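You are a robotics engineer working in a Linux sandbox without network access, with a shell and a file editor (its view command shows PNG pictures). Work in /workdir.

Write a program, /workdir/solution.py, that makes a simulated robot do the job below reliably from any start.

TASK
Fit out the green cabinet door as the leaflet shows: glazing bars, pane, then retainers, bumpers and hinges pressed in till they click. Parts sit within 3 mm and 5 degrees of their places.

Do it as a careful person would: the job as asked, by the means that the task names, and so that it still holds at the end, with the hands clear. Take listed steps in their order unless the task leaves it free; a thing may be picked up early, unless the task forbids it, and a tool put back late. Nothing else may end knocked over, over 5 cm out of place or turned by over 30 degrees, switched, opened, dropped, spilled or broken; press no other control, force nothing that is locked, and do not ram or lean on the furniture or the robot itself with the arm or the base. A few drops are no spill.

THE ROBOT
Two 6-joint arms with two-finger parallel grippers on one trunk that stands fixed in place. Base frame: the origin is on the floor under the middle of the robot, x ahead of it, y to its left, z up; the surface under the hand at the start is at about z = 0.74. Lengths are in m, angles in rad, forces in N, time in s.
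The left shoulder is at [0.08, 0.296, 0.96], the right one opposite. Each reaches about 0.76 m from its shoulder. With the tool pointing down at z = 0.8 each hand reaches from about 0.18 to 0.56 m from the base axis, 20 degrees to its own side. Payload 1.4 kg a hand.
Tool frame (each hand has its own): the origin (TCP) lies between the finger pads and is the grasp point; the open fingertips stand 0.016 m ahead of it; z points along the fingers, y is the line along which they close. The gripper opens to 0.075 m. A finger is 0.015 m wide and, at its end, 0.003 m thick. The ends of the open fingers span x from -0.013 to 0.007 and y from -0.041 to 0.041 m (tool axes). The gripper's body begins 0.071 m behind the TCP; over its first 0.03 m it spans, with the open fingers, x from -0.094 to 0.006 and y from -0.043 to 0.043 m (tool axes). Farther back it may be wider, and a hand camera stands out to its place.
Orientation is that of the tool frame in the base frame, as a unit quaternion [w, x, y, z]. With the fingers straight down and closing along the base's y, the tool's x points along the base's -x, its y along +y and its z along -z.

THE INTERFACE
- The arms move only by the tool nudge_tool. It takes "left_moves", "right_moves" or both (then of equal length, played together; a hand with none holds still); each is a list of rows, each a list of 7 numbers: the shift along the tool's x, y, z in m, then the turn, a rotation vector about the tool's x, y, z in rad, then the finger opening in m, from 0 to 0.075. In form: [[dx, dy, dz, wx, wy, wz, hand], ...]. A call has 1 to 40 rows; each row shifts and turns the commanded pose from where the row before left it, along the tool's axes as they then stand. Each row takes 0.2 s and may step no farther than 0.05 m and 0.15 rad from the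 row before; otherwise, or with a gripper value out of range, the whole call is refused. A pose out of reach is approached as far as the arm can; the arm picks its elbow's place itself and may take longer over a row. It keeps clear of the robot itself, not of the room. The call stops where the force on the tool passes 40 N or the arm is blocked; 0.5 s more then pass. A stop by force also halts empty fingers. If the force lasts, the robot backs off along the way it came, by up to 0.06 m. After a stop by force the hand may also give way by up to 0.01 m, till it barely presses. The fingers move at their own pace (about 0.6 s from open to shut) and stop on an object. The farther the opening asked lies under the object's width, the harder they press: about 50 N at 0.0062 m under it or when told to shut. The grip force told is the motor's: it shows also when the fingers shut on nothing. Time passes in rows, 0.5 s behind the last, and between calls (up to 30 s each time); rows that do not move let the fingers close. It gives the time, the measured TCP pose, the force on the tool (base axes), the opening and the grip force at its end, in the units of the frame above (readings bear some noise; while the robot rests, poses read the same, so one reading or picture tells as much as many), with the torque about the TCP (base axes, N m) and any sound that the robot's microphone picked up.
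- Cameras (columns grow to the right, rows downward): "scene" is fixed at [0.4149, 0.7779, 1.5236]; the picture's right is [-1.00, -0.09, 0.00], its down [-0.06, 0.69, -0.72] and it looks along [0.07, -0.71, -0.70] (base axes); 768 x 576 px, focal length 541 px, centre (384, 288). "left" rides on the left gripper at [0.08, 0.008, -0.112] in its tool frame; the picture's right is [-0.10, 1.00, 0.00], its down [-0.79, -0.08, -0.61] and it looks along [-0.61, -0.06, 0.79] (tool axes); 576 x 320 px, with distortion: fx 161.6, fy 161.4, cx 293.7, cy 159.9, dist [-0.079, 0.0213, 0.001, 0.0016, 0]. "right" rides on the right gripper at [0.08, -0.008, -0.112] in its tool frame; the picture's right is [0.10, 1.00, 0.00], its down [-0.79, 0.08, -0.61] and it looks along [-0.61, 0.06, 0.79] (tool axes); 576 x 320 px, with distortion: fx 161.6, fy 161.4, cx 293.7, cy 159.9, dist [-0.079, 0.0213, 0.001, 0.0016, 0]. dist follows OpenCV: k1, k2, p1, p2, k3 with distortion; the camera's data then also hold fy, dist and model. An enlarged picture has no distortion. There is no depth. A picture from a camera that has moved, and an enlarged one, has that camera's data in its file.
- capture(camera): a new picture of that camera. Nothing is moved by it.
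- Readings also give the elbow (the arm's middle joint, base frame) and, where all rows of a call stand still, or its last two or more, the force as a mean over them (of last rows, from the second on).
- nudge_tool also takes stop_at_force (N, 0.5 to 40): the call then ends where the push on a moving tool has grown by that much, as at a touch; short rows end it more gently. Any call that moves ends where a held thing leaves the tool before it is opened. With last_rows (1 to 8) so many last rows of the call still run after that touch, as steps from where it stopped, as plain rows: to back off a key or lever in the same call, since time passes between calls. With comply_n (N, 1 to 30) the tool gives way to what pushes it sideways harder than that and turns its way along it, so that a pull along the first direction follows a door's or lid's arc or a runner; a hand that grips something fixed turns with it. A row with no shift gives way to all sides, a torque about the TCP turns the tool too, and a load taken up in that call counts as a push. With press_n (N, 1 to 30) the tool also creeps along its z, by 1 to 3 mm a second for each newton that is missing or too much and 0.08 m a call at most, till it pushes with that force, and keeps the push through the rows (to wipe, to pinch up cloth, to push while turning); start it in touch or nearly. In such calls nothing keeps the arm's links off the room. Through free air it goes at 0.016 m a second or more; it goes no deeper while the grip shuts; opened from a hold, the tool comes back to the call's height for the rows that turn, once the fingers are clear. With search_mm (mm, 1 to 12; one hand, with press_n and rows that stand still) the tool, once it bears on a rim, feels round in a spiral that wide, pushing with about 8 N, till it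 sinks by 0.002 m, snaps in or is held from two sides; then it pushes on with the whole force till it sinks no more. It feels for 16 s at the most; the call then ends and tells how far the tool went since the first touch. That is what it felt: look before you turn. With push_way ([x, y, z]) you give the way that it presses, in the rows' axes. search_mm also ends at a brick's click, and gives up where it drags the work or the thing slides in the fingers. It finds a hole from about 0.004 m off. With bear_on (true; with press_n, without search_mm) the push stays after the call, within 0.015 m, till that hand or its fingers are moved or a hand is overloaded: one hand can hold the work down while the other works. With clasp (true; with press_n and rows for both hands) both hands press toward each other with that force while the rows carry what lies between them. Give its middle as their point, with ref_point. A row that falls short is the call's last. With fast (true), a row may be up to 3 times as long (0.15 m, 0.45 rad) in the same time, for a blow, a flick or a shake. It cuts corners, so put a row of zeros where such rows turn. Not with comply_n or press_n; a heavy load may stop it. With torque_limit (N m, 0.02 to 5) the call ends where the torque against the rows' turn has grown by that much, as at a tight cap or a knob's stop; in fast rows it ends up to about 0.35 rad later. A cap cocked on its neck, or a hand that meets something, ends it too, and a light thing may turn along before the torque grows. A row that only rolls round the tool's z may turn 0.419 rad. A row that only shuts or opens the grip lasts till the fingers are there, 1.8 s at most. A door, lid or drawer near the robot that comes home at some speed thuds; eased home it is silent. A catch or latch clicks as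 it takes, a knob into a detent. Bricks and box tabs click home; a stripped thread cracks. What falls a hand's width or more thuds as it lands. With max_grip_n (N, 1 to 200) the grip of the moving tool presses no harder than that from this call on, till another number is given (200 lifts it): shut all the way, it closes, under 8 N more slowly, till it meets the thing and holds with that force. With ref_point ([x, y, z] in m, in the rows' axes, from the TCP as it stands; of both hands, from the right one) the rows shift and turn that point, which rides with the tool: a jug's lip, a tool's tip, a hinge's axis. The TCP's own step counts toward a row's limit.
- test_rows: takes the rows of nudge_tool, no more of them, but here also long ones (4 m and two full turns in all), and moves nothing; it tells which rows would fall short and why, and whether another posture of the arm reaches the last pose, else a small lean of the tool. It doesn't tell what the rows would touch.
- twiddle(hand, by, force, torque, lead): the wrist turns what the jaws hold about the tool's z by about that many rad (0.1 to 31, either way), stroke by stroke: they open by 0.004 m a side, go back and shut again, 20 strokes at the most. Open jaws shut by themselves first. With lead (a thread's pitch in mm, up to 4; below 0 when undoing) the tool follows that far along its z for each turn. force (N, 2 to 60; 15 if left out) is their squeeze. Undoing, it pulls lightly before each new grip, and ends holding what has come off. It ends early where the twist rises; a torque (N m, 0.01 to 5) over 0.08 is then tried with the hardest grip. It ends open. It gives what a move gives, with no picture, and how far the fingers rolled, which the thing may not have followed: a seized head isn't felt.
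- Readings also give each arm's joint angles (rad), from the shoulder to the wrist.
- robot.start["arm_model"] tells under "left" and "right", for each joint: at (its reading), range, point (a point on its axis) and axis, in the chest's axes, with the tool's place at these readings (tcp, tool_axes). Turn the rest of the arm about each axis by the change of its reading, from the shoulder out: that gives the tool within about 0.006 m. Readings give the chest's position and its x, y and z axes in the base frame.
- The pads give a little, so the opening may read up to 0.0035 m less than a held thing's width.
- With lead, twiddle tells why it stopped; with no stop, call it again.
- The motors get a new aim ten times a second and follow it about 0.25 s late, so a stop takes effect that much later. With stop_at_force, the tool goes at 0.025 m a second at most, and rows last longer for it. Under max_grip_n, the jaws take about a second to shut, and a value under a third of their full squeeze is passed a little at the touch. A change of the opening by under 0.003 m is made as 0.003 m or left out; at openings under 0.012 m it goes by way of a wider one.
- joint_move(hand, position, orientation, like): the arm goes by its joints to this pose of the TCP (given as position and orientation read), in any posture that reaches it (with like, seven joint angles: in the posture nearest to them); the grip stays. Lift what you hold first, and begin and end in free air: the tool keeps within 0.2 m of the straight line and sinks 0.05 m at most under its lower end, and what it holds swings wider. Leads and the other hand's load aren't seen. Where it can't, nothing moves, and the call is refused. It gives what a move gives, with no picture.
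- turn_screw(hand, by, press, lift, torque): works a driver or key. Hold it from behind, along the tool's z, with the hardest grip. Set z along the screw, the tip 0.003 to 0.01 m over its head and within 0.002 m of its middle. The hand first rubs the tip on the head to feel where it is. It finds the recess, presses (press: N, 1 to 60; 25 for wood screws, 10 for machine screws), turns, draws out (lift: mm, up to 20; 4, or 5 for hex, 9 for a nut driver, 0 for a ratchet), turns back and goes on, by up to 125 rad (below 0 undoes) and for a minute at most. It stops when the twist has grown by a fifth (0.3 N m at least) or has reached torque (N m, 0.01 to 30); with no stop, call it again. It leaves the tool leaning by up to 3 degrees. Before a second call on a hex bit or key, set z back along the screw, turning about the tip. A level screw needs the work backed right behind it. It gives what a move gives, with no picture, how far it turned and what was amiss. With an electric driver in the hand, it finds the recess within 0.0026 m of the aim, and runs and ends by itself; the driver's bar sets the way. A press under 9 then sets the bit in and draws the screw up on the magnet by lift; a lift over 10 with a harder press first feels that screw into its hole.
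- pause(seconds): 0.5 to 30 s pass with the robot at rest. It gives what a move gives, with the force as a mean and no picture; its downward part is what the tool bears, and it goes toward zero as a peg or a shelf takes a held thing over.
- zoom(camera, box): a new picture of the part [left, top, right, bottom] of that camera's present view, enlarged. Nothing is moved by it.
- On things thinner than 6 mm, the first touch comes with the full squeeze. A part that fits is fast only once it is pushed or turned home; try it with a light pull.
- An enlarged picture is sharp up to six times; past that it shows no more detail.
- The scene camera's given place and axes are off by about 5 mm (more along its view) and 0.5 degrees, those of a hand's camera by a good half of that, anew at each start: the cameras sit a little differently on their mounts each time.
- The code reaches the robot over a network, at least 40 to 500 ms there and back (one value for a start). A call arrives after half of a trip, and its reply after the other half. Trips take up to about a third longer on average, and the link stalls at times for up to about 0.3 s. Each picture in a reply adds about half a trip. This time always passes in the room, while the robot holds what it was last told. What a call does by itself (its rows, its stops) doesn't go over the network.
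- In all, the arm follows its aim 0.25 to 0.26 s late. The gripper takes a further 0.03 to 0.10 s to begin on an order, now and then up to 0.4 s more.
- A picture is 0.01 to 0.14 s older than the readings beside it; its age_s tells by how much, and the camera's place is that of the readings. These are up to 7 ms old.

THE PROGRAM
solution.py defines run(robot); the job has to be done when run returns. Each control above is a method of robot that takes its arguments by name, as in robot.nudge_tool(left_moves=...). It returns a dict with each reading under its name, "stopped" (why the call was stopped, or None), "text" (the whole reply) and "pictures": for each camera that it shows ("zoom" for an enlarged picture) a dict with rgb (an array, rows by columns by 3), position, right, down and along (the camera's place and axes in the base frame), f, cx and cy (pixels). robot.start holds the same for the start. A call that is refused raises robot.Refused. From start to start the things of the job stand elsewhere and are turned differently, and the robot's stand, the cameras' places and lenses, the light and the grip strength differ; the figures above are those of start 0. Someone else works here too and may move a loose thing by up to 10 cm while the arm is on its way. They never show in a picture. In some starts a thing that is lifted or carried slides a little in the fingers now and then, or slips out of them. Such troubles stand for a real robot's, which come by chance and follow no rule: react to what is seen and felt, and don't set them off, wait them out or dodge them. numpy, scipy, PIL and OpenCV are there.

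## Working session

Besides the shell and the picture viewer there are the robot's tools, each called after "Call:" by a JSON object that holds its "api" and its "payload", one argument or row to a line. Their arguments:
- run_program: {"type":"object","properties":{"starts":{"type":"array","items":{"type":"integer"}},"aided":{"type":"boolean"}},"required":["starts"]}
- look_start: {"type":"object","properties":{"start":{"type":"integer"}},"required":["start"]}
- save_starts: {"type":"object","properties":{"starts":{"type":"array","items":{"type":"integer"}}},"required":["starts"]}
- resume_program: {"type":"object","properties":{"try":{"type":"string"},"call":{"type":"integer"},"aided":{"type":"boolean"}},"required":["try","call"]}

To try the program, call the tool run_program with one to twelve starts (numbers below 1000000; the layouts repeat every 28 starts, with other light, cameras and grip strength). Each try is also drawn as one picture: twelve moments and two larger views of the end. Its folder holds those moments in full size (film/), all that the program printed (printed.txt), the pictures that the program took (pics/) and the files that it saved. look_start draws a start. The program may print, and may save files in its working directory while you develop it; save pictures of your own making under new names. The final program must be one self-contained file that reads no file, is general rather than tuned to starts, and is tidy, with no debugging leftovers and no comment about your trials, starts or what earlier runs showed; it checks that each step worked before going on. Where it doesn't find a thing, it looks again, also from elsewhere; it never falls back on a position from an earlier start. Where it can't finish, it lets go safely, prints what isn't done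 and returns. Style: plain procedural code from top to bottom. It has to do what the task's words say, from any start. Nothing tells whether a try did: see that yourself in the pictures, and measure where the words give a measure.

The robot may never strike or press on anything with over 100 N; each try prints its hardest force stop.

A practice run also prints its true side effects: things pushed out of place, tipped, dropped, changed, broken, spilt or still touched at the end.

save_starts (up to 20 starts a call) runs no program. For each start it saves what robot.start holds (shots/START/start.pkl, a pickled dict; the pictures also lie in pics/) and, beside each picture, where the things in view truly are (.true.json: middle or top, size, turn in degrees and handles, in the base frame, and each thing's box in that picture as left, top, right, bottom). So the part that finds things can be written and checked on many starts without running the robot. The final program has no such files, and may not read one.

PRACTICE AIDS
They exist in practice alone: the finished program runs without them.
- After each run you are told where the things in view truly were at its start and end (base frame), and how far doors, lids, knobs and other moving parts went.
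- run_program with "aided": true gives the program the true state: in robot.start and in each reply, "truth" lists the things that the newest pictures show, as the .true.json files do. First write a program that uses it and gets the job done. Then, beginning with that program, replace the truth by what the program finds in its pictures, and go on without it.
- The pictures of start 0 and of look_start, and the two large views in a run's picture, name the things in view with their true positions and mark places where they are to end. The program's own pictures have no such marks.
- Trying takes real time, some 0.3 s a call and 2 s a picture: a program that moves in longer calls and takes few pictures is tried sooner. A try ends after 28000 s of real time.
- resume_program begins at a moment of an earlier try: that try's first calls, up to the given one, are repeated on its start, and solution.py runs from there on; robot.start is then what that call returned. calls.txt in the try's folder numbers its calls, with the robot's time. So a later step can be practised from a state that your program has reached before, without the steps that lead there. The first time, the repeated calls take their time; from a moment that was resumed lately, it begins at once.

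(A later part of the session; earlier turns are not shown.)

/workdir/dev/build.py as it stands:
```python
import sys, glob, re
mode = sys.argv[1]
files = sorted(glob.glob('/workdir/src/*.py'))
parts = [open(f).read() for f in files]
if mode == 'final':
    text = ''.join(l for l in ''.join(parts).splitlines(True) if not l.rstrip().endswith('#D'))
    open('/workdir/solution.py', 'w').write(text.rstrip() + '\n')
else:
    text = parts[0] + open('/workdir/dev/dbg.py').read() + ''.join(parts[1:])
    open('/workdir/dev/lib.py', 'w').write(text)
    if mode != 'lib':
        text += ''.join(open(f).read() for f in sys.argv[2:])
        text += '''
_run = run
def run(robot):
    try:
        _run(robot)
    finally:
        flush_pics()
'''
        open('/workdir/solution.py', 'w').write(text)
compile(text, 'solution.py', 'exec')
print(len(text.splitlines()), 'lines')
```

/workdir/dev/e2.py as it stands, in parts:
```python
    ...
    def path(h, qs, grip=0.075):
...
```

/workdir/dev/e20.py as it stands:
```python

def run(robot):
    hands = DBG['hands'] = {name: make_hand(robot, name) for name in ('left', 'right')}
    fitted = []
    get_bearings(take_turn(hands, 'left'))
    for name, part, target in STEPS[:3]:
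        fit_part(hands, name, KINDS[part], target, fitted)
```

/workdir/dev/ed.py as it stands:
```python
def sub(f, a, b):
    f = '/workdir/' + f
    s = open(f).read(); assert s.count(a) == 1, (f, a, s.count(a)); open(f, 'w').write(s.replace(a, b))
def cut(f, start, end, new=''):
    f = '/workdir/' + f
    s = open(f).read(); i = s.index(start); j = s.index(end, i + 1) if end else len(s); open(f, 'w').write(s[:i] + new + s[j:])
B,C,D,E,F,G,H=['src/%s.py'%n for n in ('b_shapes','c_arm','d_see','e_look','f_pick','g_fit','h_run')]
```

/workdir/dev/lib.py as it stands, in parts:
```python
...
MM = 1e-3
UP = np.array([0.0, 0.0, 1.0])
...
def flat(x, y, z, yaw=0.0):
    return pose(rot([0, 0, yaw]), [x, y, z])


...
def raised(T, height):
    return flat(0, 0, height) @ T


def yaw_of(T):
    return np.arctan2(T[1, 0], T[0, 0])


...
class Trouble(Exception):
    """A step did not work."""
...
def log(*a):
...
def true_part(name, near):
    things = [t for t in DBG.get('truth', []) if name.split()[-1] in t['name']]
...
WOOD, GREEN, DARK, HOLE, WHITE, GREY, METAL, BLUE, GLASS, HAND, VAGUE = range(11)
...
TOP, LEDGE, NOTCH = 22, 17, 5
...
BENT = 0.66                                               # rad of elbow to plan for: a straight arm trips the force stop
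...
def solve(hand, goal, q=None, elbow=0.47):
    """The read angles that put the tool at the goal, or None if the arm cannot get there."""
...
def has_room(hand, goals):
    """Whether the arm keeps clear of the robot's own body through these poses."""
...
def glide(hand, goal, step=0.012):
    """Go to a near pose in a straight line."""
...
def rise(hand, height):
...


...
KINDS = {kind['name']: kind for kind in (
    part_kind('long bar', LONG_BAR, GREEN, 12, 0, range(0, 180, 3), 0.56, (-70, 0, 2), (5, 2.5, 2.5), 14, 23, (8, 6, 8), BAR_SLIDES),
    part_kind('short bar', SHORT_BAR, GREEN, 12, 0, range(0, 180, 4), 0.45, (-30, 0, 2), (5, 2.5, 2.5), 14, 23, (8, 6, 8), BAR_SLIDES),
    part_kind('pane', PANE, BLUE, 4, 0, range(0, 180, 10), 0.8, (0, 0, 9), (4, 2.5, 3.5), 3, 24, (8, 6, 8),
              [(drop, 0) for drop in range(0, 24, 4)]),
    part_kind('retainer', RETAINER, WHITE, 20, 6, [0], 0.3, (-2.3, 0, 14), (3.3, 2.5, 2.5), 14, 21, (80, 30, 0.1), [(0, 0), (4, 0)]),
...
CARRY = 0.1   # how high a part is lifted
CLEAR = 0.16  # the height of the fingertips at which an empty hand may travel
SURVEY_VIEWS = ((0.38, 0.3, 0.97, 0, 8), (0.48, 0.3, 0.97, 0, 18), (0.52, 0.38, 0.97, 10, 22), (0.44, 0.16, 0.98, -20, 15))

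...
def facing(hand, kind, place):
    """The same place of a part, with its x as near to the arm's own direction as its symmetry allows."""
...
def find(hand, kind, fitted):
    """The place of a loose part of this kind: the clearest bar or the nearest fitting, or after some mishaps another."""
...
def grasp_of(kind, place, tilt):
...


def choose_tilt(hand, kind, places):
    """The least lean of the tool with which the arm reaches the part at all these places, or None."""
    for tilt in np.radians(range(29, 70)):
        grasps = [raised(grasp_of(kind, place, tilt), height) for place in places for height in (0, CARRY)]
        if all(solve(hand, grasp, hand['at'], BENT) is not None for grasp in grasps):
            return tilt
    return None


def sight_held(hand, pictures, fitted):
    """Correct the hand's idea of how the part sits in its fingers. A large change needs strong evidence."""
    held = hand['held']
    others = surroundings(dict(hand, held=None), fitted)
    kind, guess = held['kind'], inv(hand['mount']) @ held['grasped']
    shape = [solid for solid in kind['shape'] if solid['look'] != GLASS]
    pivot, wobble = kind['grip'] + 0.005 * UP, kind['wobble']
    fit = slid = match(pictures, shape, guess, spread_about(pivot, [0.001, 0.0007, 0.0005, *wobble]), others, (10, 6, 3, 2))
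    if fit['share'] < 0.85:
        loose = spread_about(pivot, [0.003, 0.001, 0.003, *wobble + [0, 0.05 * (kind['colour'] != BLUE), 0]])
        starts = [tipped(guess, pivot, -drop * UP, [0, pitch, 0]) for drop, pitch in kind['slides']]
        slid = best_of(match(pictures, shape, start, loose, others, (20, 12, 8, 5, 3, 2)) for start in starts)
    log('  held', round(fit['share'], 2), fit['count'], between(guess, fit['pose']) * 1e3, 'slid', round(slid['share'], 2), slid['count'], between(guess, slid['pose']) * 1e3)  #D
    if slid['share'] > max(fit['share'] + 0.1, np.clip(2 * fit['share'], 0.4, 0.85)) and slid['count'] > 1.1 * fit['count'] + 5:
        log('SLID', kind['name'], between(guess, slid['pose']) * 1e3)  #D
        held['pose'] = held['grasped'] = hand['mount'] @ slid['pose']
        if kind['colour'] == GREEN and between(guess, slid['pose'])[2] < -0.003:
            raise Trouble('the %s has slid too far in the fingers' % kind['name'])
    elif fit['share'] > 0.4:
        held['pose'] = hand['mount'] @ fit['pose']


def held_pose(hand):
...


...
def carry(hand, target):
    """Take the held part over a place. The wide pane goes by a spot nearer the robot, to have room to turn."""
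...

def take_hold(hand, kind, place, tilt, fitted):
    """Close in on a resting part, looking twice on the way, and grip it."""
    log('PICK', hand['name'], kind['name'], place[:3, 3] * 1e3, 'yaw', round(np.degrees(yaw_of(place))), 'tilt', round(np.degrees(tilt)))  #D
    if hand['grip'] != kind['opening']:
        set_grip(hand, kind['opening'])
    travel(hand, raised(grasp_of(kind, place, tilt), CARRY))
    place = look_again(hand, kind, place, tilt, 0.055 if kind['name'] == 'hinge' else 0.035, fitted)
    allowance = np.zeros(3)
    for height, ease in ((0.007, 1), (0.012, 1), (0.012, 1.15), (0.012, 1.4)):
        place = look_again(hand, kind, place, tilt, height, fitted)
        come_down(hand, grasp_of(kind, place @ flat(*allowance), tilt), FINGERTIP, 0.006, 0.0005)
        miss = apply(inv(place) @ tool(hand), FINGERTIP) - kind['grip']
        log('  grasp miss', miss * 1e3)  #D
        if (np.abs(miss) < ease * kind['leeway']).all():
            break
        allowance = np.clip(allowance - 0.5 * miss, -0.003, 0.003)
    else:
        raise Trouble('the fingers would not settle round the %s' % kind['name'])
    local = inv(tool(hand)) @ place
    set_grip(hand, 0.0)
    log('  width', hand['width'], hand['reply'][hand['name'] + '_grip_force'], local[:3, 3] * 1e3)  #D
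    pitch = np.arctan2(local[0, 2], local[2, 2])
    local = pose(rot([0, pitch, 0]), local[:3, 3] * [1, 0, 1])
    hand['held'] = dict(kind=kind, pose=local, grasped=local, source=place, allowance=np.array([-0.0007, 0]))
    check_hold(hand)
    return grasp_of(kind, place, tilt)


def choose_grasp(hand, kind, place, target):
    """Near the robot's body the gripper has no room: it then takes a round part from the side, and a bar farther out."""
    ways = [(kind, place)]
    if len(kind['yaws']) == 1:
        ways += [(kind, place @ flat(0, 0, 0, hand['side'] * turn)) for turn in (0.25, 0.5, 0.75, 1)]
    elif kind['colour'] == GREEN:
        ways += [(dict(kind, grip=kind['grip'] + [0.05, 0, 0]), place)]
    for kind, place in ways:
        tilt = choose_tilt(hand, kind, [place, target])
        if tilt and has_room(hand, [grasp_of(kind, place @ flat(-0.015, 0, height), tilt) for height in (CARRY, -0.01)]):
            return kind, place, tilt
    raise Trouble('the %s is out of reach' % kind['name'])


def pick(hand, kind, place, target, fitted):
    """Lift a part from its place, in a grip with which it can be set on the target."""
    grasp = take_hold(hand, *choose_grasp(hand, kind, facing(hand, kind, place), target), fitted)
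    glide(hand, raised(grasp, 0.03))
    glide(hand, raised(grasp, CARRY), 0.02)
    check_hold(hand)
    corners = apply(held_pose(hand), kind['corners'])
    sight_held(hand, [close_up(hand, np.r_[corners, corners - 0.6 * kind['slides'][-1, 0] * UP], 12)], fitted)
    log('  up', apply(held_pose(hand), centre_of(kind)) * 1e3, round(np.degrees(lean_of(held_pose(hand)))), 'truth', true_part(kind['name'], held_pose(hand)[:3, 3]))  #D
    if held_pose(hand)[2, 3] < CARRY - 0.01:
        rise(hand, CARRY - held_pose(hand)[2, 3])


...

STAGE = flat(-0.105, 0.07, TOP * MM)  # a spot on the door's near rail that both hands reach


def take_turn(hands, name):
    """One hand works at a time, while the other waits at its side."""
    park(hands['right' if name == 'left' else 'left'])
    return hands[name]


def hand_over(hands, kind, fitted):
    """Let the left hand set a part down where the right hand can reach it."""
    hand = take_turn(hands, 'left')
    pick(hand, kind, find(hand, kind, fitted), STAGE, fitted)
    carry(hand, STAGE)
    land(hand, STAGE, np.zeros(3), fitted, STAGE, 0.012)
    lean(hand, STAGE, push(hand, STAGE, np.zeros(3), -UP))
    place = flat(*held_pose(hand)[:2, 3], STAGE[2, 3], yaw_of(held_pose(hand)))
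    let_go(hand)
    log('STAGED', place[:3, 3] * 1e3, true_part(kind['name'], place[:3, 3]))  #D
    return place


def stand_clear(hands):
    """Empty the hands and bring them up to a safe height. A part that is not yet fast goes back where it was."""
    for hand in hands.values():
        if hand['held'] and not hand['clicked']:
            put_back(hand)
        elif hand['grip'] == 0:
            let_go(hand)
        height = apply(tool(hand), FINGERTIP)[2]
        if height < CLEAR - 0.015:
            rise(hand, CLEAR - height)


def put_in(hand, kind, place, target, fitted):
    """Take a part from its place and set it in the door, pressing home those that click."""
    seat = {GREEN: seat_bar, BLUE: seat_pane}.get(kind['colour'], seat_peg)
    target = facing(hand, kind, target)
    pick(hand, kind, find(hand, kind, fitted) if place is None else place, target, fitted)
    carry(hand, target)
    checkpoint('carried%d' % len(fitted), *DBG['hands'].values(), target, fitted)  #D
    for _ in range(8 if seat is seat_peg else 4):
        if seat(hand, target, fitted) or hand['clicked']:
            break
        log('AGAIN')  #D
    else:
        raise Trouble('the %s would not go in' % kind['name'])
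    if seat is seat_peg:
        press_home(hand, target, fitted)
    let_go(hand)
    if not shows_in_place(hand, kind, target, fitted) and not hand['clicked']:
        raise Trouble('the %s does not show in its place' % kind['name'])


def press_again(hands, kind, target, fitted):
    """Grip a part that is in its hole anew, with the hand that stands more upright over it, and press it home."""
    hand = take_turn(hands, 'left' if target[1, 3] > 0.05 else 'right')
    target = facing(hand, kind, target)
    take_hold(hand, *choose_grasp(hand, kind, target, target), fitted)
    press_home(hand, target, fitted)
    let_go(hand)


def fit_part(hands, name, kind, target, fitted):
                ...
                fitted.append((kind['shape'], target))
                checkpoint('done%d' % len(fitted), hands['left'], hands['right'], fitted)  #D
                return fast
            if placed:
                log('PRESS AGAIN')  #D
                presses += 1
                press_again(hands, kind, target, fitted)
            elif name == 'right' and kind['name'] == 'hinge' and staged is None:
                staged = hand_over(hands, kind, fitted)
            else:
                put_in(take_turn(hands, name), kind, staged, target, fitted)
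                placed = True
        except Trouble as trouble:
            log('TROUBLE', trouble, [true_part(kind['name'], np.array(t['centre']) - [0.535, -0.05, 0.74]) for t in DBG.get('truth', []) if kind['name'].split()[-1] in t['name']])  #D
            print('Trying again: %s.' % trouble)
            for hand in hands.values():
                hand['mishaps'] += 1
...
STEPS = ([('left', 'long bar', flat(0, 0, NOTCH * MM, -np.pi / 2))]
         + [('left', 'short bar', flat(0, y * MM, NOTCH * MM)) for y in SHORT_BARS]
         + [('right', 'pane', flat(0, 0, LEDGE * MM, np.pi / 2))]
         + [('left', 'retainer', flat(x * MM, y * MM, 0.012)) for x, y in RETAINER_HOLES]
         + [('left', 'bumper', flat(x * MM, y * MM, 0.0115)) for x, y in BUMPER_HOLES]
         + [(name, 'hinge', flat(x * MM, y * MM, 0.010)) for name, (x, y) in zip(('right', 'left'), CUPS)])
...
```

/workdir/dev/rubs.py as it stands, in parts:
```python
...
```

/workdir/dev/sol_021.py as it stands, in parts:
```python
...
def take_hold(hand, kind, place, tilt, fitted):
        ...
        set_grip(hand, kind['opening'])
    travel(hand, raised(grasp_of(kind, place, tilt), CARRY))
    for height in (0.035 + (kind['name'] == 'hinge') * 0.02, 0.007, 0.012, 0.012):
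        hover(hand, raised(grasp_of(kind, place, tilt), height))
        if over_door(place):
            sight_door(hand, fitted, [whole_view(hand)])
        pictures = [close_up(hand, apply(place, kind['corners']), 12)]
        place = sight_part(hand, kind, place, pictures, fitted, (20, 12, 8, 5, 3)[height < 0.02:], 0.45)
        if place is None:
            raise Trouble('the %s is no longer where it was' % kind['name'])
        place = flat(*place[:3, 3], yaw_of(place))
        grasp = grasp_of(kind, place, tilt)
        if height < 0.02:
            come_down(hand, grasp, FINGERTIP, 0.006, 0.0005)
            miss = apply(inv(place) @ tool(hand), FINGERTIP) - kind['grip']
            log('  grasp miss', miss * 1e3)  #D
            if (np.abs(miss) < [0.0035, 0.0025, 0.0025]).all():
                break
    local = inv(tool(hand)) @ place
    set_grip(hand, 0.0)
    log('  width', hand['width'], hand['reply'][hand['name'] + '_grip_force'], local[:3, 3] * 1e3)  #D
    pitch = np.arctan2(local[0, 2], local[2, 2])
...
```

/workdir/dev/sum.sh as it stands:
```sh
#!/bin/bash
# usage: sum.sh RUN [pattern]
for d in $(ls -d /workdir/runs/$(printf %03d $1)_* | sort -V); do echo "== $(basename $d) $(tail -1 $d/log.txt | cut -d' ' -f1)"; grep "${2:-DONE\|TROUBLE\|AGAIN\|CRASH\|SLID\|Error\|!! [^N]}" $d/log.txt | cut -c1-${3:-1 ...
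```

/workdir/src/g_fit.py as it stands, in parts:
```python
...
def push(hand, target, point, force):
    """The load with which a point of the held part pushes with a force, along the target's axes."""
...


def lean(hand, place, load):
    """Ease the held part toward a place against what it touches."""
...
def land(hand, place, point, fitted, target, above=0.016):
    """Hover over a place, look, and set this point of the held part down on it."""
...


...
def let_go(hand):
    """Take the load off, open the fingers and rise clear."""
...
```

```bash
cd /workdir; awk -F/ '$1>=48 && $1<=76' runs/034_start67/log.txt | grep -v "door \|res " | cut -c1-130 | head -30; ls runs/034_start67/my | awk '$1>="0050" && $1<="0075"' | grep pkl | tr '\n' ' '; sed -n '48,72p' runs/034_start67/calls.txt | tr '\n' ';'
```

```text
48/77s  part 0.97 112 [-209.4 309.1 -0.4] [0.7 -0.4 -0.4 0. 0.3 10.9] 0.68
48/77s  part 0.87 102 [-188.9 310.4 -0.1] [-2.9 -0.8 -0.1 -0.1 0. 10.8] 0.03
48/77s  part 0.8 100 [-162.4 312.1 -0.1] [-2.2 0.8 -0.1 -0.1 0. 10.9] 0.04
48/77s  part 0.64 87 [-113.7 315.2 -0.2] [6.1 -2.9 -0.2 -0. 0.2 -41.5] 0.37
48/77s  part 0.96 88 [-236.6 307.4 0. ] [-0.6 -2. 0. -0. 0. 11. ] 0.07
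50/80s  part 0.52 196 [26.5 221.8 -0.5] [2.5 -1.5 -0.5 -0.7 -0.2 -7.1] 0.19
50/80s  part 0.64 227 [60. 223.1 -0.7] [-0.1 -2. -0.7 -0.7 -0.4 -7.2] 0.58
50/80s  part 0.47 193 [2.5 220.6 -0.6] [2.6 -0.6 -0.6 -0.7 0. -7.4] 0.11
50/80s  part 0.6 216 [-42.2 218.6 -0.6] [1.9 -0.6 -0.6 -0.8 0. -7. ] 0.33
54/87s  part 0.61 107 [-10.2 220.1 -0.3] [-0.9 -0. -0.3 -0.3 0. -6.3] 0.01
54/87s  part 0.55 107 [28.3 221.9 -0.3] [-0.4 -0.3 -0.3 -0.2 -0. -7.4] 0.01
54/87s  part 0.6 124 [61.8 223.4 -0.2] [3. -0.9 -0.2 -0.2 -0.1 -7.1] 0.36
54/87s  part 0.63 116 [-38.3 218.9 -0.2] [1. 0.7 -0.2 -0.2 0.1 -6.6] 0.31
54/87s TROUBLE no long bar was found ['-207 308 6 y3 t0', '11 219 6 y-88 t0', '-61 341 6 y-101 t0']
56/90s  part 0.98 112 [-209.1 309.3 -0.3] [-3.3 -0.7 -0.3 -0. 0.2 9.2] 0.73
56/90s  part 0.87 103 [-184.8 310.8 -0.1] [-3.1 -1.2 -0.1 -0.1 0. 8.7] 0.05
56/90s  part 0.8 105 [-158. 312.5 -0.1] [-2.2 0.4 -0.1 -0.1 0. 8.8] 0.02
56/90s  part 0.95 164 [59.7 222.5 -0.4] [1.4 -1.7 -0.4 -0.4 -0. -9.8] 0.74
56/90s  part 0.67 143 [23.5 221.1 -0.2] [3.2 -1.3 -0.2 -0.4 -0. -9.4] 0.27
56/90s  part 0.95 95 [-229.7 308.1 -0. ] [0. -0.1 -0. -0. 0. 8.8] 0.02
58/93s  part 0.51 200 [9.8 222.3 -0.7] [-0.1 -1.4 -0.7 -0.7 0. -5.2] 0.15
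58/93s  part 0.63 232 [52.9 224.4 -0.7] [3. -1.5 -0.7 -0.9 -0.2 -5.1] 0.12
58/93s  part 0.59 219 [-40. 219.8 -1.1] [-9.9 -1.4 -1.1 -0.8 0.3 -4.9] 0.35
62/100s  part 0.63 118 [-24. 219.9 -0.3] [-1. -0.1 -0.3 -0.2 0.1 -5.9] 0.01
62/100s  part 0.56 120 [13.6 221.7 -0.4] [-1.5 -0.4 -0.4 -0.3 -0.1 -6. ] 0.0
62/100s  part 0.62 138 [61.7 223.9 -0.2] [8.6 -0.7 -0.2 -0.2 -0. -6.9] 0.32
62/100s TROUBLE no long bar was found ['-207 308 6 y3 t0', '11 219 6 y-88 t0', '-61 341 6 y-101 t0']
64/103s  part 0.98 117 [-209.4 309.2 -0.5] [-2.6 -0.8 -0.5 0. 0.4 9.1] 0.74
64/103s  part 0.85 105 [-182.7 310.9 -0.1] [-1.9 -1.1 -0.1 -0.1 0. 8.9] 0.02
64/103s  part 0.78 105 [-158.5 312.4 -0.1] [-3.6 0.5 -0.1 -0.1 0. 9. ] 0.04
0050.pkl 0052.pkl 0054.pkl 0056.pkl 0058.pkl 0060.pkl 0062.pkl 0064.pkl 0066.pkl 0068.pkl 0070.pkl 0072.pkl 0074.pkl 48 77.3 s zoom;49 80.2 s nudge_tool;50 80.3 s zoom;51 83.0 s nudge_tool;52 83.2 s zoom;53 86.8 s nudge_tool;54 87.0 s zoom;55 90.2 s nudge_tool;56 90.3 s zoom;57 93.2 s nudge_tool;58 93.3 s zoom;59 95.9 s nudge_tool;60 96.1 s zoom;61 99.7 s nudge_tool;62 99.9 s zoom;63 103.1 s nudge_tool;64 103.2 s zoom;65 106.1 s nudge_tool;66 106.3 s zoom;67 109.0 s nudge_tool;68 109.1 s zoom;69 112.7 s nudge_tool;70 112.9 s zoom;71 116.1 s nudge_tool;72 116.3 s zoom;
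```

```bash
cd /workdir; python3 dev/rubs.py 34 "short bar" | fold -w 220; echo; dev/sum.sh 34 "AGAIN\|SLID [hpsl]\|thud\|force on\|draw\|shake [^0]" 120; grep -h "no longer" runs/0[23]*/log.txt | cut -c1-150
```

```text
034_start59 5+3+2 4+4+1 | 034_start60 5+5+1 6+5+3 | 034_start62 6+13+1 2+3+1 | 034_start64 6+7+0 6+4+0 | 034_start67 | 034_start68 6+5+2 5+5+1 | 034_start69 6+5+1 4+5+0 | 034_start70 6+5+2 6+4+1 | 
== 034_start59 256/324s
102/133s AGAIN
== 034_start60 217/297s
195/271s  shake 3 3 [-0.4 0.6 4.9] [-0.4 0.2 4.8] 0 42 17 y-90 t5
197/273s  shake -3 -3 [-0.5 0.4 4.9] [-0.5 0. 4.6] 0 42 17 y-90 t5
199/276s  shake 3 -3 [-0.4 -0.4 4.6] [-0.4 -0.9 4.8] 0 41 17 y-90 t4
201/278s  shake -3 3 [-1.4 0.3 4.5] [-1.4 0.2 3. ] -1 42 16 y-90 t4
203/280s  shake 4.5 4.5 [-0.4 0.5 4. ] [-0.4 0.3 3.8] 0 42 16 y-90 t4
205/283s  shake -4.5 -4.5 [-1.5 -0.6 3.8] [-1.5 -0.8 2.3] -1 41 15 y-90 t3
207/285s  shake 4.5 -4.5 [-0.3 -0.5 2.9] [-0.3 -1.1 3.3] 1 40 15 y-90 t3
209/287s  shake -4.5 4.5 [-1.5 0.6 2.5] [-1.5 0.2 0.8] -1 42 13 y-90 t2
== 034_start62 203/274s
== 034_start64 196/264s
== 034_start67 102/166s
== 034_start68 200/303s
126/197s  shake 3 3 [0.4 0. 5.5] [0.4 0.2 6.1] 0 -41 17 y-90 t0
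128/200s  shake -3 -3 [0.4 -0.5 5.5] [0.4 -0. 6.1] 0 -41 17 y-90 t0
130/202s  shake 3 -3 [0.5 -0.4 5.2] [0.5 -0.4 6.3] 0 -41 17 y-90 t0
132/205s  shake -3 3 [-1. 0.6 3.3] [-1. 0.7 2.4] -1 -40 14 y-90 t1
159/246s SLID short bar [-1.7 -0.9 -2. 0.4 37.5 -6.3]
186/284s  shake 3 3 [-0.7 0.4 6.8] [-0.7 -0.3 7.8] 0 42 20 y-90 t2
188/286s  shake -3 -3 [-0.8 -0.6 6.1] [-0.8 -0.3 7.1] 0 42 20 y-90 t3
190/289s  shake 3 -3 [-0.7 -0.6 3.8] [-0.8 -2.1 4. ] 1 41 17 y-90 t2
192/291s  shake -3 3 [-2. 0.3 1.3] [-2. -0.9 -1. ] -1 42 13 y-90 t2
== 034_start69 193/261s
== 034_start70 198/267s
135/187s  shake 3 3 [0.8 0.6 4.6] [0.8 0.5 5.2] 0 -40 16 y-90 t0
137/189s  shake -3 -3 [-0.5 -0.5 -0.2] [-0.5 0. -0.3] -1 -40 11 y-90 t0
300/549s TROUBLE the retainer is no longer where it was
59/104s TROUBLE the retainer is no longer where it was
69/125s TROUBLE the retainer is no longer where it was
79/147s TROUBLE the retainer is no longer where it was
89/169s TROUBLE the retainer is no longer where it was
58/102s TROUBLE the retainer is no longer where it was
70/127s TROUBLE the retainer is no longer where it was
82/152s TROUBLE the retainer is no longer where it was
94/177s TROUBLE the retainer is no longer where it was
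889/1407s TROUBLE the hinge is no longer where it was [('up hinge', [0.497, -0.007, 0.778], -113.0, 93), ('up hinge', [0.4, 0.003, 0.763], -71.0, 123)
104/155s TROUBLE the short bar is no longer where it was [('zing bar', [0.535, -0.05, 0.751], -90.0, 0), ('zing bar', [0.431, 0.228, 0.746], -94.0, 0)
107/173s TROUBLE the short bar is no longer where it was [('zing bar', [0.534, -0.049, 0.751], -90.0, 0), ('zing bar', [0.502, 0.243, 0.746], -83.0, 0
57/100s TROUBLE the long bar is no longer where it was ['-100 271 6 y0 t0', '-39 303 6 y-88 t0', '-45 219 6 y-93 t0']
618/1006s TROUBLE the hinge is no longer where it was ['178 326 40 y-88 t0', '-95 72 62 y-73 t0']
623/1012s TROUBLE the hinge is no longer where it was ['178 326 40 y-88 t0', '-95 72 62 y-73 t0']
628/1018s TROUBLE the hinge is no longer where it was ['178 326 40 y-88 t0', '-95 72 62 y-73 t0']
633/1024s TROUBLE the hinge is no longer where it was ['178 326 40 y-88 t0', '-95 72 62 y-73 t0']
638/1030s TROUBLE the hinge is no longer where it was ['178 326 40 y-88 t0', '-95 72 62 y-73 t0']
642/1035s TROUBLE the hinge is no longer where it was ['178 326 40 y-88 t0', '-95 72 62 y-73 t0']
646/1040s TROUBLE the hinge is no longer where it was ['178 326 40 y-88 t0', '-95 72 62 y-73 t0']
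650/1046s TROUBLE the hinge is no longer where it was ['178 326 40 y-88 t0', '-95 72 62 y-73 t0']
655/1052s TROUBLE the hinge is no longer where it was ['178 326 40 y-88 t0', '-95 72 62 y-73 t0']
659/1056s TROUBLE the hinge is no longer where it was ['178 326 40 y-88 t0', '-95 72 62 y-73 t0']
664/1062s TROUBLE the hinge is no longer where it was ['178 326 40 y-88 t0', '-95 72 62 y-73 t0']
113/170s TROUBLE the short bar is no longer where it was ['0 1 11 y-90 t0', '-25 297 6 y-82 t0', '-100 341 6 y-105 t0']
550/822s TROUBLE the hinge is no longer where it was ['167 306 40 y-106 t0', '-40 102 38 y-61 t93']
555/828s TROUBLE the hinge is no longer where it was ['167 306 40 y-106 t0', '-40 102 38 y-61 t93']
559/832s TROUBLE the hinge is no longer where it was ['167 306 40 y-106 t0', '-40 102 38 y-61 t93']
564/837s TROUBLE the hinge is no longer where it was ['167 306 40 y-106 t0', '-40 102 38 y-61 t93']
568/841s TROUBLE the hinge is no longer where it was ['167 306 40 y-106 t0', '-40 102 38 y-61 t93']
573/846s TROUBLE the hinge is no longer where it was ['167 306 40 y-106 t0', '-40 102 38 y-61 t93']
578/851s TROUBLE the hinge is no longer where it was ['167 306 40 y-106 t0', '-40 102 38 y-61 t93']
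583/856s TROUBLE the hinge is no longer where it was ['167 306 40 y-106 t0', '-40 102 38 y-61 t93']
588/862s TROUBLE the hinge is no longer where it was ['167 306 40 y-106 t0', '-40 102 38 y-61 t93']
593/867s TROUBLE the hinge is no longer where it was ['167 306 40 y-106 t0', '-40 102 38 y-61 t93']
598/872s TROUBLE the hinge is no longer where it was ['167 306 40 y-106 t0', '-40 102 38 y-61 t93']
552/937s TROUBLE the hinge is no longer where it was ['156 333 40 y-93 t0', '-36 97 38 y-42 t93']
557/944s TROUBLE the hinge is no longer where it was ['156 333 40 y-93 t0', '-36 97 38 y-42 t93']
562/950s TROUBLE the hinge is no longer where it was ['156 333 40 y-93 t0', '-36 97 38 y-42 t93']
566/955s TROUBLE the hinge is no longer where it was ['156 333 40 y-93 t0', '-36 97 38 y-42 t93']
571/961s TROUBLE the hinge is no longer where it was ['156 333 40 y-93 t0', '-36 97 38 y-42 t93']
576/967s TROUBLE the hinge is no longer where it was ['156 333 40 y-93 t0', '-36 97 38 y-42 t93']
580/973s TROUBLE the hinge is no longer where it was ['156 333 40 y-93 t0', '-36 97 38 y-42 t93']
585/979s TROUBLE the hinge is no longer where it was ['156 333 40 y-93 t0', '-36 97 38 y-42 t93']
589/984s TROUBLE the hinge is no longer where it was ['156 333 40 y-93 t0', '-36 97 38 y-42 t93']
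594/990s TROUBLE the hinge is no longer where it was ['156 333 40 y-93 t0', '-36 97 38 y-42 t93']
598/995s TROUBLE the hinge is no longer where it was ['156 333 40 y-93 t0', '-36 97 38 y-42 t93']
586/815s TROUBLE the hinge is no longer where it was ['115 324 40 y-87 t0', '-41 96 38 y-36 t93']
591/820s TROUBLE the hinge is no longer where it was ['115 324 40 y-87 t0', '-41 96 38 y-36 t93']
596/825s TROUBLE the hinge is no longer where it was ['115 324 40 y-87 t0', '-41 96 38 y-36 t93']
601/829s TROUBLE the hinge is no longer where it was ['115 324 40 y-87 t0', '-41 96 38 y-36 t93']
606/834s TROUBLE the hinge is no longer where it was ['115 324 40 y-87 t0', '-41 96 38 y-36 t93']
610/838s TROUBLE the hinge is no longer where it was ['115 324 40 y-87 t0', '-41 96 38 y-36 t93']
614/842s TROUBLE the hinge is no longer where it was ['115 324 40 y-87 t0', '-41 96 38 y-36 t93']
618/846s TROUBLE the hinge is no longer where it was ['115 324 40 y-87 t0', '-41 96 38 y-36 t93']
623/850s TROUBLE the hinge is no longer where it was ['115 324 40 y-87 t0', '-41 96 38 y-36 t93']
628/855s TROUBLE the hinge is no longer where it was ['115 324 40 y-87 t0', '-41 96 38 y-36 t93']
633/860s TROUBLE the hinge is no longer where it was ['115 324 40 y-87 t0', '-41 96 38 y-36 t93']
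525/662s TROUBLE the retainer is no longer where it was ['-164 452 18 y-63 t0', '-118 475 18 y-63 t0', '-71 498 18 y-63 t0', '-143 409 18 y-63 t0']
532/678s TROUBLE the retainer is no longer where it was ['-164 452 18 y-63 t0', '-118 475 18 y-63 t0', '-71 498 18 y-63 t0', '-143 409 18 y-63 t0']
539/694s TROUBLE the retainer is no longer where it was ['-164 452 18 y-63 t0', '-118 475 18 y-63 t0', '-71 498 18 y-63 t0', '-143 409 18 y-63 t0']
546/709s TROUBLE the retainer is no longer where it was ['-164 452 18 y-63 t0', '-118 475 18 y-63 t0', '-71 498 18 y-63 t0', '-143 409 18 y-63 t0']
553/725s TROUBLE the retainer is no longer where it was ['-164 452 18 y-63 t0', '-118 475 18 y-63 t0', '-71 498 18 y-63 t0', '-143 409 18 y-63 t0']
560/741s TROUBLE the retainer is no longer where it was ['-164 452 18 y-63 t0', '-118 475 18 y-63 t0', '-71 498 18 y-63 t0', '-143 409 18 y-63 t0']
567/757s TROUBLE the retainer is no longer where it was ['-164 452 18 y-63 t0', '-118 475 18 y-63 t0', '-71 498 18 y-63 t0', '-143 409 18 y-63 t0']
574/773s TROUBLE the retainer is no longer where it was ['-164 452 18 y-63 t0', '-118 475 18 y-63 t0', '-71 498 18 y-63 t0', '-143 409 18 y-63 t0']
581/789s TROUBLE the retainer is no longer where it was ['-164 452 18 y-63 t0', '-118 475 18 y-63 t0', '-71 498 18 y-63 t0', '-143 409 18 y-63 t0']
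588/805s TROUBLE the retainer is no longer where it was ['-164 452 18 y-63 t0', '-118 475 18 y-63 t0', '-71 498 18 y-63 t0', '-143 409 18 y-63 t0']
595/822s TROUBLE the retainer is no longer where it was ['-164 452 18 y-63 t0', '-118 475 18 y-63 t0', '-71 498 18 y-63 t0', '-143 409 18 y-63 t0']
602/838s TROUBLE the retainer is no longer where it was ['-164 452 18 y-63 t0', '-118 475 18 y-63 t0', '-71 498 18 y-63 t0', '-143 409 18 y-63 t0']
585/1020s TROUBLE the hinge is no longer where it was ['-49 118 38 y-20 t93', '154 306 40 y-100 t0']
589/1025s TROUBLE the hinge is no longer where it was ['-49 118 38 y-20 t93', '154 306 40 y-100 t0']
594/1032s TROUBLE the hinge is no longer where it was ['-49 118 38 y-20 t93', '154 306 40 y-100 t0']
599/1039s TROUBLE the hinge is no longer where it was ['-49 118 38 y-20 t93', '154 306 40 y-100 t0']
604/1045s TROUBLE the hinge is no longer where it was ['-49 118 38 y-20 t93', '154 306 40 y-100 t0']
608/1050s TROUBLE the hinge is no longer where it was ['-49 118 38 y-20 t93', '154 306 40 y-100 t0']
612/1056s TROUBLE the hinge is no longer where it was ['-49 118 38 y-20 t93', '154 306 40 y-100 t0']
616/1061s TROUBLE the hinge is no longer where it was ['-49 118 38 y-20 t93', '154 306 40 y-100 t0']
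621/1068s TROUBLE the hinge is no longer where it was ['-49 118 38 y-20 t93', '154 306 40 y-100 t0']
626/1074s TROUBLE the hinge is no longer where it was ['-49 118 38 y-20 t93', '154 306 40 y-100 t0']
631/1081s TROUBLE the hinge is no longer where it was ['-49 118 38 y-20 t93', '154 306 40 y-100 t0']
604/836s TROUBLE the hinge is no longer where it was ['160 335 40 y-120 t0', '-55 117 39 y-37 t92']
608/840s TROUBLE the hinge is no longer where it was ['160 335 40 y-120 t0', '-55 117 39 y-37 t92']
613/845s TROUBLE the hinge is no longer where it was ['160 335 40 y-120 t0', '-55 117 39 y-37 t92']
618/850s TROUBLE the hinge is no longer where it was ['160 335 40 y-120 t0', '-55 117 39 y-37 t92']
622/853s TROUBLE the hinge is no longer where it was ['160 335 40 y-120 t0', '-55 117 39 y-37 t92']
626/857s TROUBLE the hinge is no longer where it was ['160 335 40 y-120 t0', '-55 117 39 y-37 t92']
630/861s TROUBLE the hinge is no longer where it was ['160 335 40 y-120 t0', '-55 117 39 y-37 t92']
635/866s TROUBLE the hinge is no longer where it was ['160 335 40 y-120 t0', '-55 117 39 y-37 t92']
640/871s TROUBLE the hinge is no longer where it was ['160 335 40 y-120 t0', '-55 117 39 y-37 t92']
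644/874s TROUBLE the hinge is no longer where it was ['160 335 40 y-120 t0', '-55 117 39 y-37 t92']
649/879s TROUBLE the hinge is no longer where it was ['160 335 40 y-120 t0', '-55 117 39 y-37 t92']
192/264s TROUBLE the short bar is no longer where it was ['-1 0 11 y-90 t0', '-12 381 6 y-88 t0', '-1 -41 11 y-90 t0']
63/114s TROUBLE the long bar is no longer where it was ['-74 300 6 y-2 t0', '-19 202 6 y-90 t0', '-78 341 6 y-85 t0']
164/285s TROUBLE the short bar is no longer where it was ['0 0 11 y-90 t0', '-49 334 6 y-79 t0', '0 -41 11 y-90 t0']
261/414s TROUBLE the pane is no longer where it was ['40 -388 17 y18 t0']
221/283s TROUBLE the short bar is no longer where it was ['0 1 11 y-90 t0', '-60 243 6 y-88 t0', '-1 -41 11 y-90 t0']
134/181s TROUBLE the short bar is no longer where it was ['-1 0 11 y-90 t0', '-82 344 6 y-87 t0', '-1 -41 11 y-90 t0']
72/112s TROUBLE the long bar is no longer where it was ['1 303 6 y-2 t0', '-19 203 6 y-90 t0', '-78 341 6 y-85 t0']
33/53s TROUBLE the long bar is no longer where it was ['-207 308 6 y3 t0', '11 219 6 y-88 t0', '-61 341 6 y-101 t0']
```

```bash
cd /workdir; cat > dev/t23.py <<'E'
import sys; sys.path.insert(0,'/workdir/dev')
from lib import *
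hand = pickle.load(open('/workdir/runs/034_start60/ck_done1.pkl','rb'))[1][0]
print(hand['limits'].T.round(2).tolist(), hand['points'].round(3).tolist())
def tilts(kind, place):
    return [t for t in range(0,70,3) if all(solve(hand, raised(grasp_of(kind, place, np.radians(t)), h), hand['at'], BENT) is not None for h in (0, CARRY))]
def rng(t): return '%d-%d'%(t[0],t[-1]) if t else '--'
for name, part, target in STEPS[:3]:
    for dx in (0, 0.05):
        kind = dict(KINDS[part], grip=KINDS[part]['grip']+[dx,0,0]); print(part, dx, rng(tilts(kind, facing(hand, kind, target))))
kind = dict(KINDS['short bar'], grip=np.array([0,0,0.002]))
for y in (0.1,0.2,0.3,0.42):
    print(y, [ (x, rng(tilts(kind, flat(x-0.535,y+0.05,0)))) for x in (0.22,0.25,0.28,0.31,0.34,0.6,0.65,0.7)])
E
OMP_NUM_THREADS=1 python3 dev/t23.py; awk -F/ '$1>=33 && $1<=47' runs/034_start67/log.txt | grep "TROUBLE\|PICK" | cut -c1-130; awk -F/ '$1>=60 && $1<=103' runs/034_start59/log.txt | grep "work\|  at \|AGAIN\|seated\|draw" | cut -c1-100 | sed 's/ work / /; s/^[0-9]*\/[0-9]*s//'| awk '{printf "%s |", $0; if (NR%3==0) print ""}'
```

```text
[[-2.58, -1.54, 0.03, -1.54, 0.03, -2.06], [3.02, 2.06, 3.05, 1.54, 3.11, 2.06]] [[0.06, 0.3, 0.919], [0.08, 0.296, 0.96], [0.107, 0.291, 1.222], [0.352, 0.246, 1.263], [0.391, 0.239, 1.189], [0.353, 0.246, 1.153]]
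long bar 0 33-69
long bar 0.05 42-69
short bar 0 39-69
short bar 0.05 48-69
short bar 0 24-69
short bar 0.05 33-69
0.1 [(0.22, '0-69'), (0.25, '0-69'), (0.28, '0-69'), (0.31, '0-69'), (0.34, '0-69'), (0.6, '30-69'), (0.65, '39-69'), (0.7, '51-69')]
0.2 [(0.22, '0-36'), (0.25, '0-42'), (0.28, '0-48'), (0.31, '0-57'), (0.34, '0-60'), (0.6, '24-69'), (0.65, '33-69'), (0.7, '45-69')]
0.3 [(0.22, '0-24'), (0.25, '0-30'), (0.28, '0-36'), (0.31, '0-45'), (0.34, '0-54'), (0.6, '21-69'), (0.65, '30-69'), (0.7, '42-69')]
0.42 [(0.22, '0-69'), (0.25, '0-48'), (0.28, '0-57'), (0.31, '0-60'), (0.34, '0-60'), (0.6, '24-69'), (0.65, '33-69'), (0.7, '45-69')]
33/53s TROUBLE the long bar is no longer where it was ['-207 308 6 y3 t0', '11 219 6 y-88 t0', '-61 341 6 y-101 t0']
43/70s TROUBLE no long bar was found ['-207 308 6 y3 t0', '11 219 6 y-88 t0', '-61 341 6 y-101 t0']
46/73s TROUBLE the long bar is out of reach ['-207 308 6 y3 t0', '11 219 6 y-88 t0', '-61 341 6 y-101 t0']
  [-0. -1.2] [0.2 -0.5 6.1] -1 1 26 y-90 t4 |  [-0. -0.] [0.5 -0.5 -0.8] -1 1 21 y-90 t4 |  [0. 0.] [-0.5 -2.1 21.4] -1 1 21 y-90 t4 |
  [0. 0.] [-0.4 -0.2 15.3] 0 1 18 y-90 t3 |  [0. 0.] [-0.2 -0.3 13.3] 0 1 17 y-90 t3 |  [0. 0.] [-0.1 -0.2 13.2] 0 1 17 y-90 t3 |
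  [0. 0.7] [-0.1 1. 12.9] 1 1 17 y-89 t3 |  [0. 0.7] [-0.1 1. 12.8] 1 1 17 y-90 t3 |  [0. 1.] [-0. 1. 12.7] 1 1 17 y-90 t3 |
  [0. 1.2] [-0.1 1.1 12.6] 1 1 17 y-90 t3 |  [0. 1.5] [-0.2 2.8 12.4] 2 0 17 y-89 t3 |  [0. -0.7] [-0.2 1.8 12. ] 1 1 17 y-89 t3 |
  [0. -1.] [-0.1 1.2 11.8] 1 1 17 y-89 t3 |  [0. -1.2] [-0.1 1.1 11.8] 1 1 17 y-89 t3 |  [0. -1.5] [-0.1 1. 11.7] 1 1 17 y-90 t3 |
  [0. -1.7] [-0.1 1. 11.6] 1 1 17 y-90 t3 |  [0. -2.] [-0.1 -0.5 11.6] 0 1 17 y-90 t3 |  [0. 0.7] [-0. 1.5 11.5] 1 0 17 y-89 t3 |
  [0. 1.] [0. 1.6 11.4] 1 0 17 y-89 t3 |  [0. 1.2] [-0. 1.4 11.3] 1 0 17 y-89 t3 |  [0. 1.5] [0. 1.5 11.3] 1 0 17 y-89 t3 |
  [0. 1.7] [0.1 1.7 11.1] 1 0 17 y-89 t3 | AGAIN |
```

```bash
cd /workdir/dev; cat > /tmp/p.py <<'E'
from ed import *
sub(F, "SURVEY_VIEWS = ((0.38, 0.3, 0.97, 0, 8), (0.48, 0.3, 0.97, 0, 18), (0.52, 0.38, 0.97, 10, 22), (0.44, 0.16, 0.98, -20, 15))",
 "SURVEY_VIEWS = ((0.38, 0.3, 0.97, 0, 8), (0.48, 0.3, 0.97, 0, 18), (0.52, 0.38, 0.97, 10, 22), (0.3, 0.26, 0.97, 0, 0),\n                (0.44, 0.16, 0.98, -20, 15))")
sub(F, '''def choose_tilt(hand, kind, places):
    """The least lean of the tool with which the arm reaches the part at all these places, or None."""
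    for tilt in np.radians(range(29, 70)):''', '''def choose_tilt(hand, kind, places, least):
    """The least lean of the tool with which the arm reaches the part at all these places, or None."""
    for tilt in np.radians(range(least, 70)):''')
cut(F, "def choose_grasp(", "    glide(hand, raised(grasp, 0.03))", '''def choose_grasp(hand, kind, place, target, leans=(29,)):
    """A grip that serves at both places, or None. Near the robot's body the gripper has no room:
    it then takes a round part from the side, and a bar farther out."""
    place = facing(hand, kind, place)
    ways = [(kind, place)]
    if len(kind['yaws']) == 1:
        ways += [(kind, place @ flat(0, 0, 0, hand['side'] * turn)) for turn in (0.25, 0.5, 0.75, 1)]
    elif kind['colour'] == GREEN:
        ways += [(dict(kind, grip=kind['grip'] + [0.05, 0, 0]), place)]
    for least in leans:
        for kind, place in ways:
            tilt = choose_tilt(hand, kind, [place, target], least)
            if tilt and has_room(hand, [grasp_of(kind, place @ flat(-0.015, 0, height), tilt) for height in (CARRY, -0.01)]):
                return kind, place, tilt
    return None


def pick(hand, kind, place, target, fitted):
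    """Lift a part from its place, in a grip with which it can be set on the target."""
    grasp = take_hold(hand, kind, place, target, fitted)
''')
sub(F, '''def take_hold(hand, kind, place, tilt, fitted):
    """Close in on a resting part, looking twice on the way, and grip it."""
''', '''def take_hold(hand, kind, place, target, fitted):
    """Close in on a resting part, looking twice on the way, and grip it."""
    choice = choose_grasp(hand, kind, place, target, (29, 18, 8))
    if choice is None:
        raise Trouble('the %s is out of reach' % kind['name'])
    kind, place, tilt = choice
''')
s = open('/workdir/' + F).read()
i, j = s.index('def choose_grasp('), s.index('def pick(')
block = s[i:j]; s = s[:i] + s[j:]
s = s.replace('def sight_held(', block + 'def sight_held(')
open('/workdir/' + F, 'w').write(s)
cut(H, "STAGE = ", "def take_turn", '''STAGE = flat(-0.105, 0.07, TOP * MM)     # a spot on the door's near rail that both hands reach
ASIDE = flat(-0.185, 0, 0, -np.pi / 2)   # a spot on the table before the door, where a bar can be gripped anew


''')
cut(H, "def hand_over(", "def stand_clear", '''def set_down(hand, kind, place, spot, fitted):
    """Move a part to a spot from which it can be taken on, and tell where it has come to rest."""
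    pick(hand, kind, place, spot, fitted)
    carry(hand, spot)
    land(hand, spot, np.zeros(3), fitted, spot, 0.012)
    lean(hand, spot, push(hand, spot, kind['grip'] * [1, 0, 0], -UP))
    place = flat(*held_pose(hand)[:2, 3], spot[2, 3], yaw_of(held_pose(hand)))
    let_go(hand)
    rise(hand, CARRY)
    log('STAGED', place[:3, 3] * 1e3, true_part(kind['name'], place[:3, 3]))  #D
    return place


''')
sub(H, '''    pick(hand, kind, find(hand, kind, fitted) if place is None else place, target, fitted)
''', '''    if place is None:
        place = find(hand, kind, fitted)
    if seat is seat_bar and choose_grasp(hand, kind, place, target) is None:
        place = set_down(hand, kind, place, ASIDE, fitted)
    pick(hand, kind, place, target, fitted)
''')
sub(H, "    take_hold(hand, *choose_grasp(hand, kind, target, target), fitted)", "    take_hold(hand, kind, target, target, fitted)")
sub(H, "                staged = hand_over(hands, kind, fitted)", "                left = take_turn(hands, 'left')\n                staged = set_down(left, kind, find(left, kind, fitted), STAGE, fitted)")
E
PYTHONPATH=. python3 /tmp/p.py; cd ..; grep -n "def let_go" -A8 src/g_fit.py; python3 dev/build.py dev dev/e20.py
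```

```text
173:def let_go(hand):
174-    """Take the load off, open the fingers and rise clear."""
175-    opening = hand['held']['kind']['opening'] if hand['held'] else max(hand['grip'], 0.03)
176-    play(hand, [hand['q']])
177-    hand['held'] = None
178-    set_grip(hand, opening)
179-    rise(hand, 0.035)
180-
181-
1488 lines
```

```bash
cd /workdir/dev; cat > /tmp/p.py <<'E'
from ed import *
sub(H, "    let_go(hand)\n    rise(hand, CARRY)\n", "    let_go(hand)\n")
sub(F, "(0.44, 0.16, 0.98, -20, 15))\n\n", "(0.44, 0.16, 0.98, -20, 15), (0.3, 0.02, 0.97, -20, 0))\n\n")
E
PYTHONPATH=. python3 /tmp/p.py; cd ..; python3 dev/build.py dev dev/e20.py
```

```text
1487 lines
```

Call:
{"api": "run_program", "payload": {
  "starts": [67],
  "aided": true
}}

```text
start 67: the program ran to its end; ended at 306 s after 228 calls; force stops 0; side effects: none; picture: runs/035_start67/film.png
truly, at the start (base frame, m): long glazing bar middle [0.409, 0.208, 0.746], turned 2.0 degrees; short glazing bar middle [0.546, 0.169, 0.746], turned -88.0 degrees; short glazing bar middle [0.474, 0.291, 0.746], turned -101.0 degrees; clear pane middle [0.496, -0.365, 0.757], turned 14.0 degrees; glass retainer middle [0.414, 0.412, 0.758], turned -89.0 degrees; glass retainer middle [0.466, 0.413, 0.758], turned -89.0 degrees; glass retainer middle [0.518, 0.413, 0.758], turned -89.0 degrees; glass retainer middle [0.415, 0.364, 0.758], turned -89.0 degrees; stem bumper middle [0.467, 0.365, 0.757], turned -89.0 degrees; stem bumper middle [0.518, 0.365, 0.757], turned -89.0 degrees; cup hinge middle [0.653, 0.265, 0.78], turned -96.0 degrees; cup hinge middle [0.662, 0.363, 0.78], turned -123.0 degrees; green door frame middle [0.535, -0.05, 0.751], turned -90.0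 degrees; fittings block middle [0.466, 0.389, 0.748], turned -89.0 degrees
truly, at the end (base frame, m): long glazing bar middle [0.534, -0.049, 0.751], turned -90.0 degrees; short glazing bar middle [0.534, -0.09, 0.751], turned -90.0 degrees; short glazing bar middle [0.534, -0.008, 0.751], turned -90.0 degrees; clear pane middle [0.496, -0.365, 0.757], turned 14.0 degrees; glass retainer middle [0.414, 0.412, 0.758], turned -89.0 degrees; glass retainer middle [0.466, 0.413, 0.758], turned -89.0 degrees; glass retainer middle [0.518, 0.413, 0.758], turned -89.0 degrees; cup hinge middle [0.653, 0.265, 0.78], turned -96.0 degrees; cup hinge middle [0.662, 0.363, 0.78], turned -123.0 degrees; green door frame middle [0.534, -0.049, 0.751], turned -90.0 degrees; leaflet middle [0.846, -0.104, 0.873], turned -86.0 degrees; fittings block middle [0.466, 0.389, 0.748], turned -89.0 degrees
```

```bash
cd /workdir; dev/sum.sh 35 "TROUBLE\|AGAIN\|PICK\|STAGED\|DONE\|!! \| up \|  at " 150
```

```text
== 035_start67 228/306s
29/43s PICK left long bar [-128. 259.3 -0.9] yaw 2 tilt 37
44/66s  up [-128.6 259.5 104.8] 0 truth -129 259 104 y2 t1
49/76s  at [0.5 -1.6 32.2 -14.4 -40.4 6.5] truth -1 1 44 y-90 t2 est [-1.5 -0.2 43.2] 2
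108/148s DONE long bar 0 0 11 y-90 t0
113/154s PICK left short bar [9.8 221.3 -0.3] yaw 2 tilt 39
126/175s  up [7. 222.4 102.4] 1 truth 7 221 101 y-88 t1
131/183s  at [1.9 1.5 31.4 4.9 -84. -7.9] truth 1 -39 43 y-90 t5 est [1.3 -39.6 42.4] 5
171/232s DONE short bar -1 -40 11 y-90 t0
176/237s PICK left short bar [-63.3 343.7 -0.1] yaw -11 tilt 29
189/257s  up [-67.9 343.9 104.4] 0 truth -66 343 104 y-101 t0
194/264s  at [1.7 -0.8 33.7 0.7 -79.5 -5.7] truth 1 41 45 y-90 t5 est [1.2 40.2 44.7] 5
228/306s DONE short bar -1 42 11 y-90 t0
```

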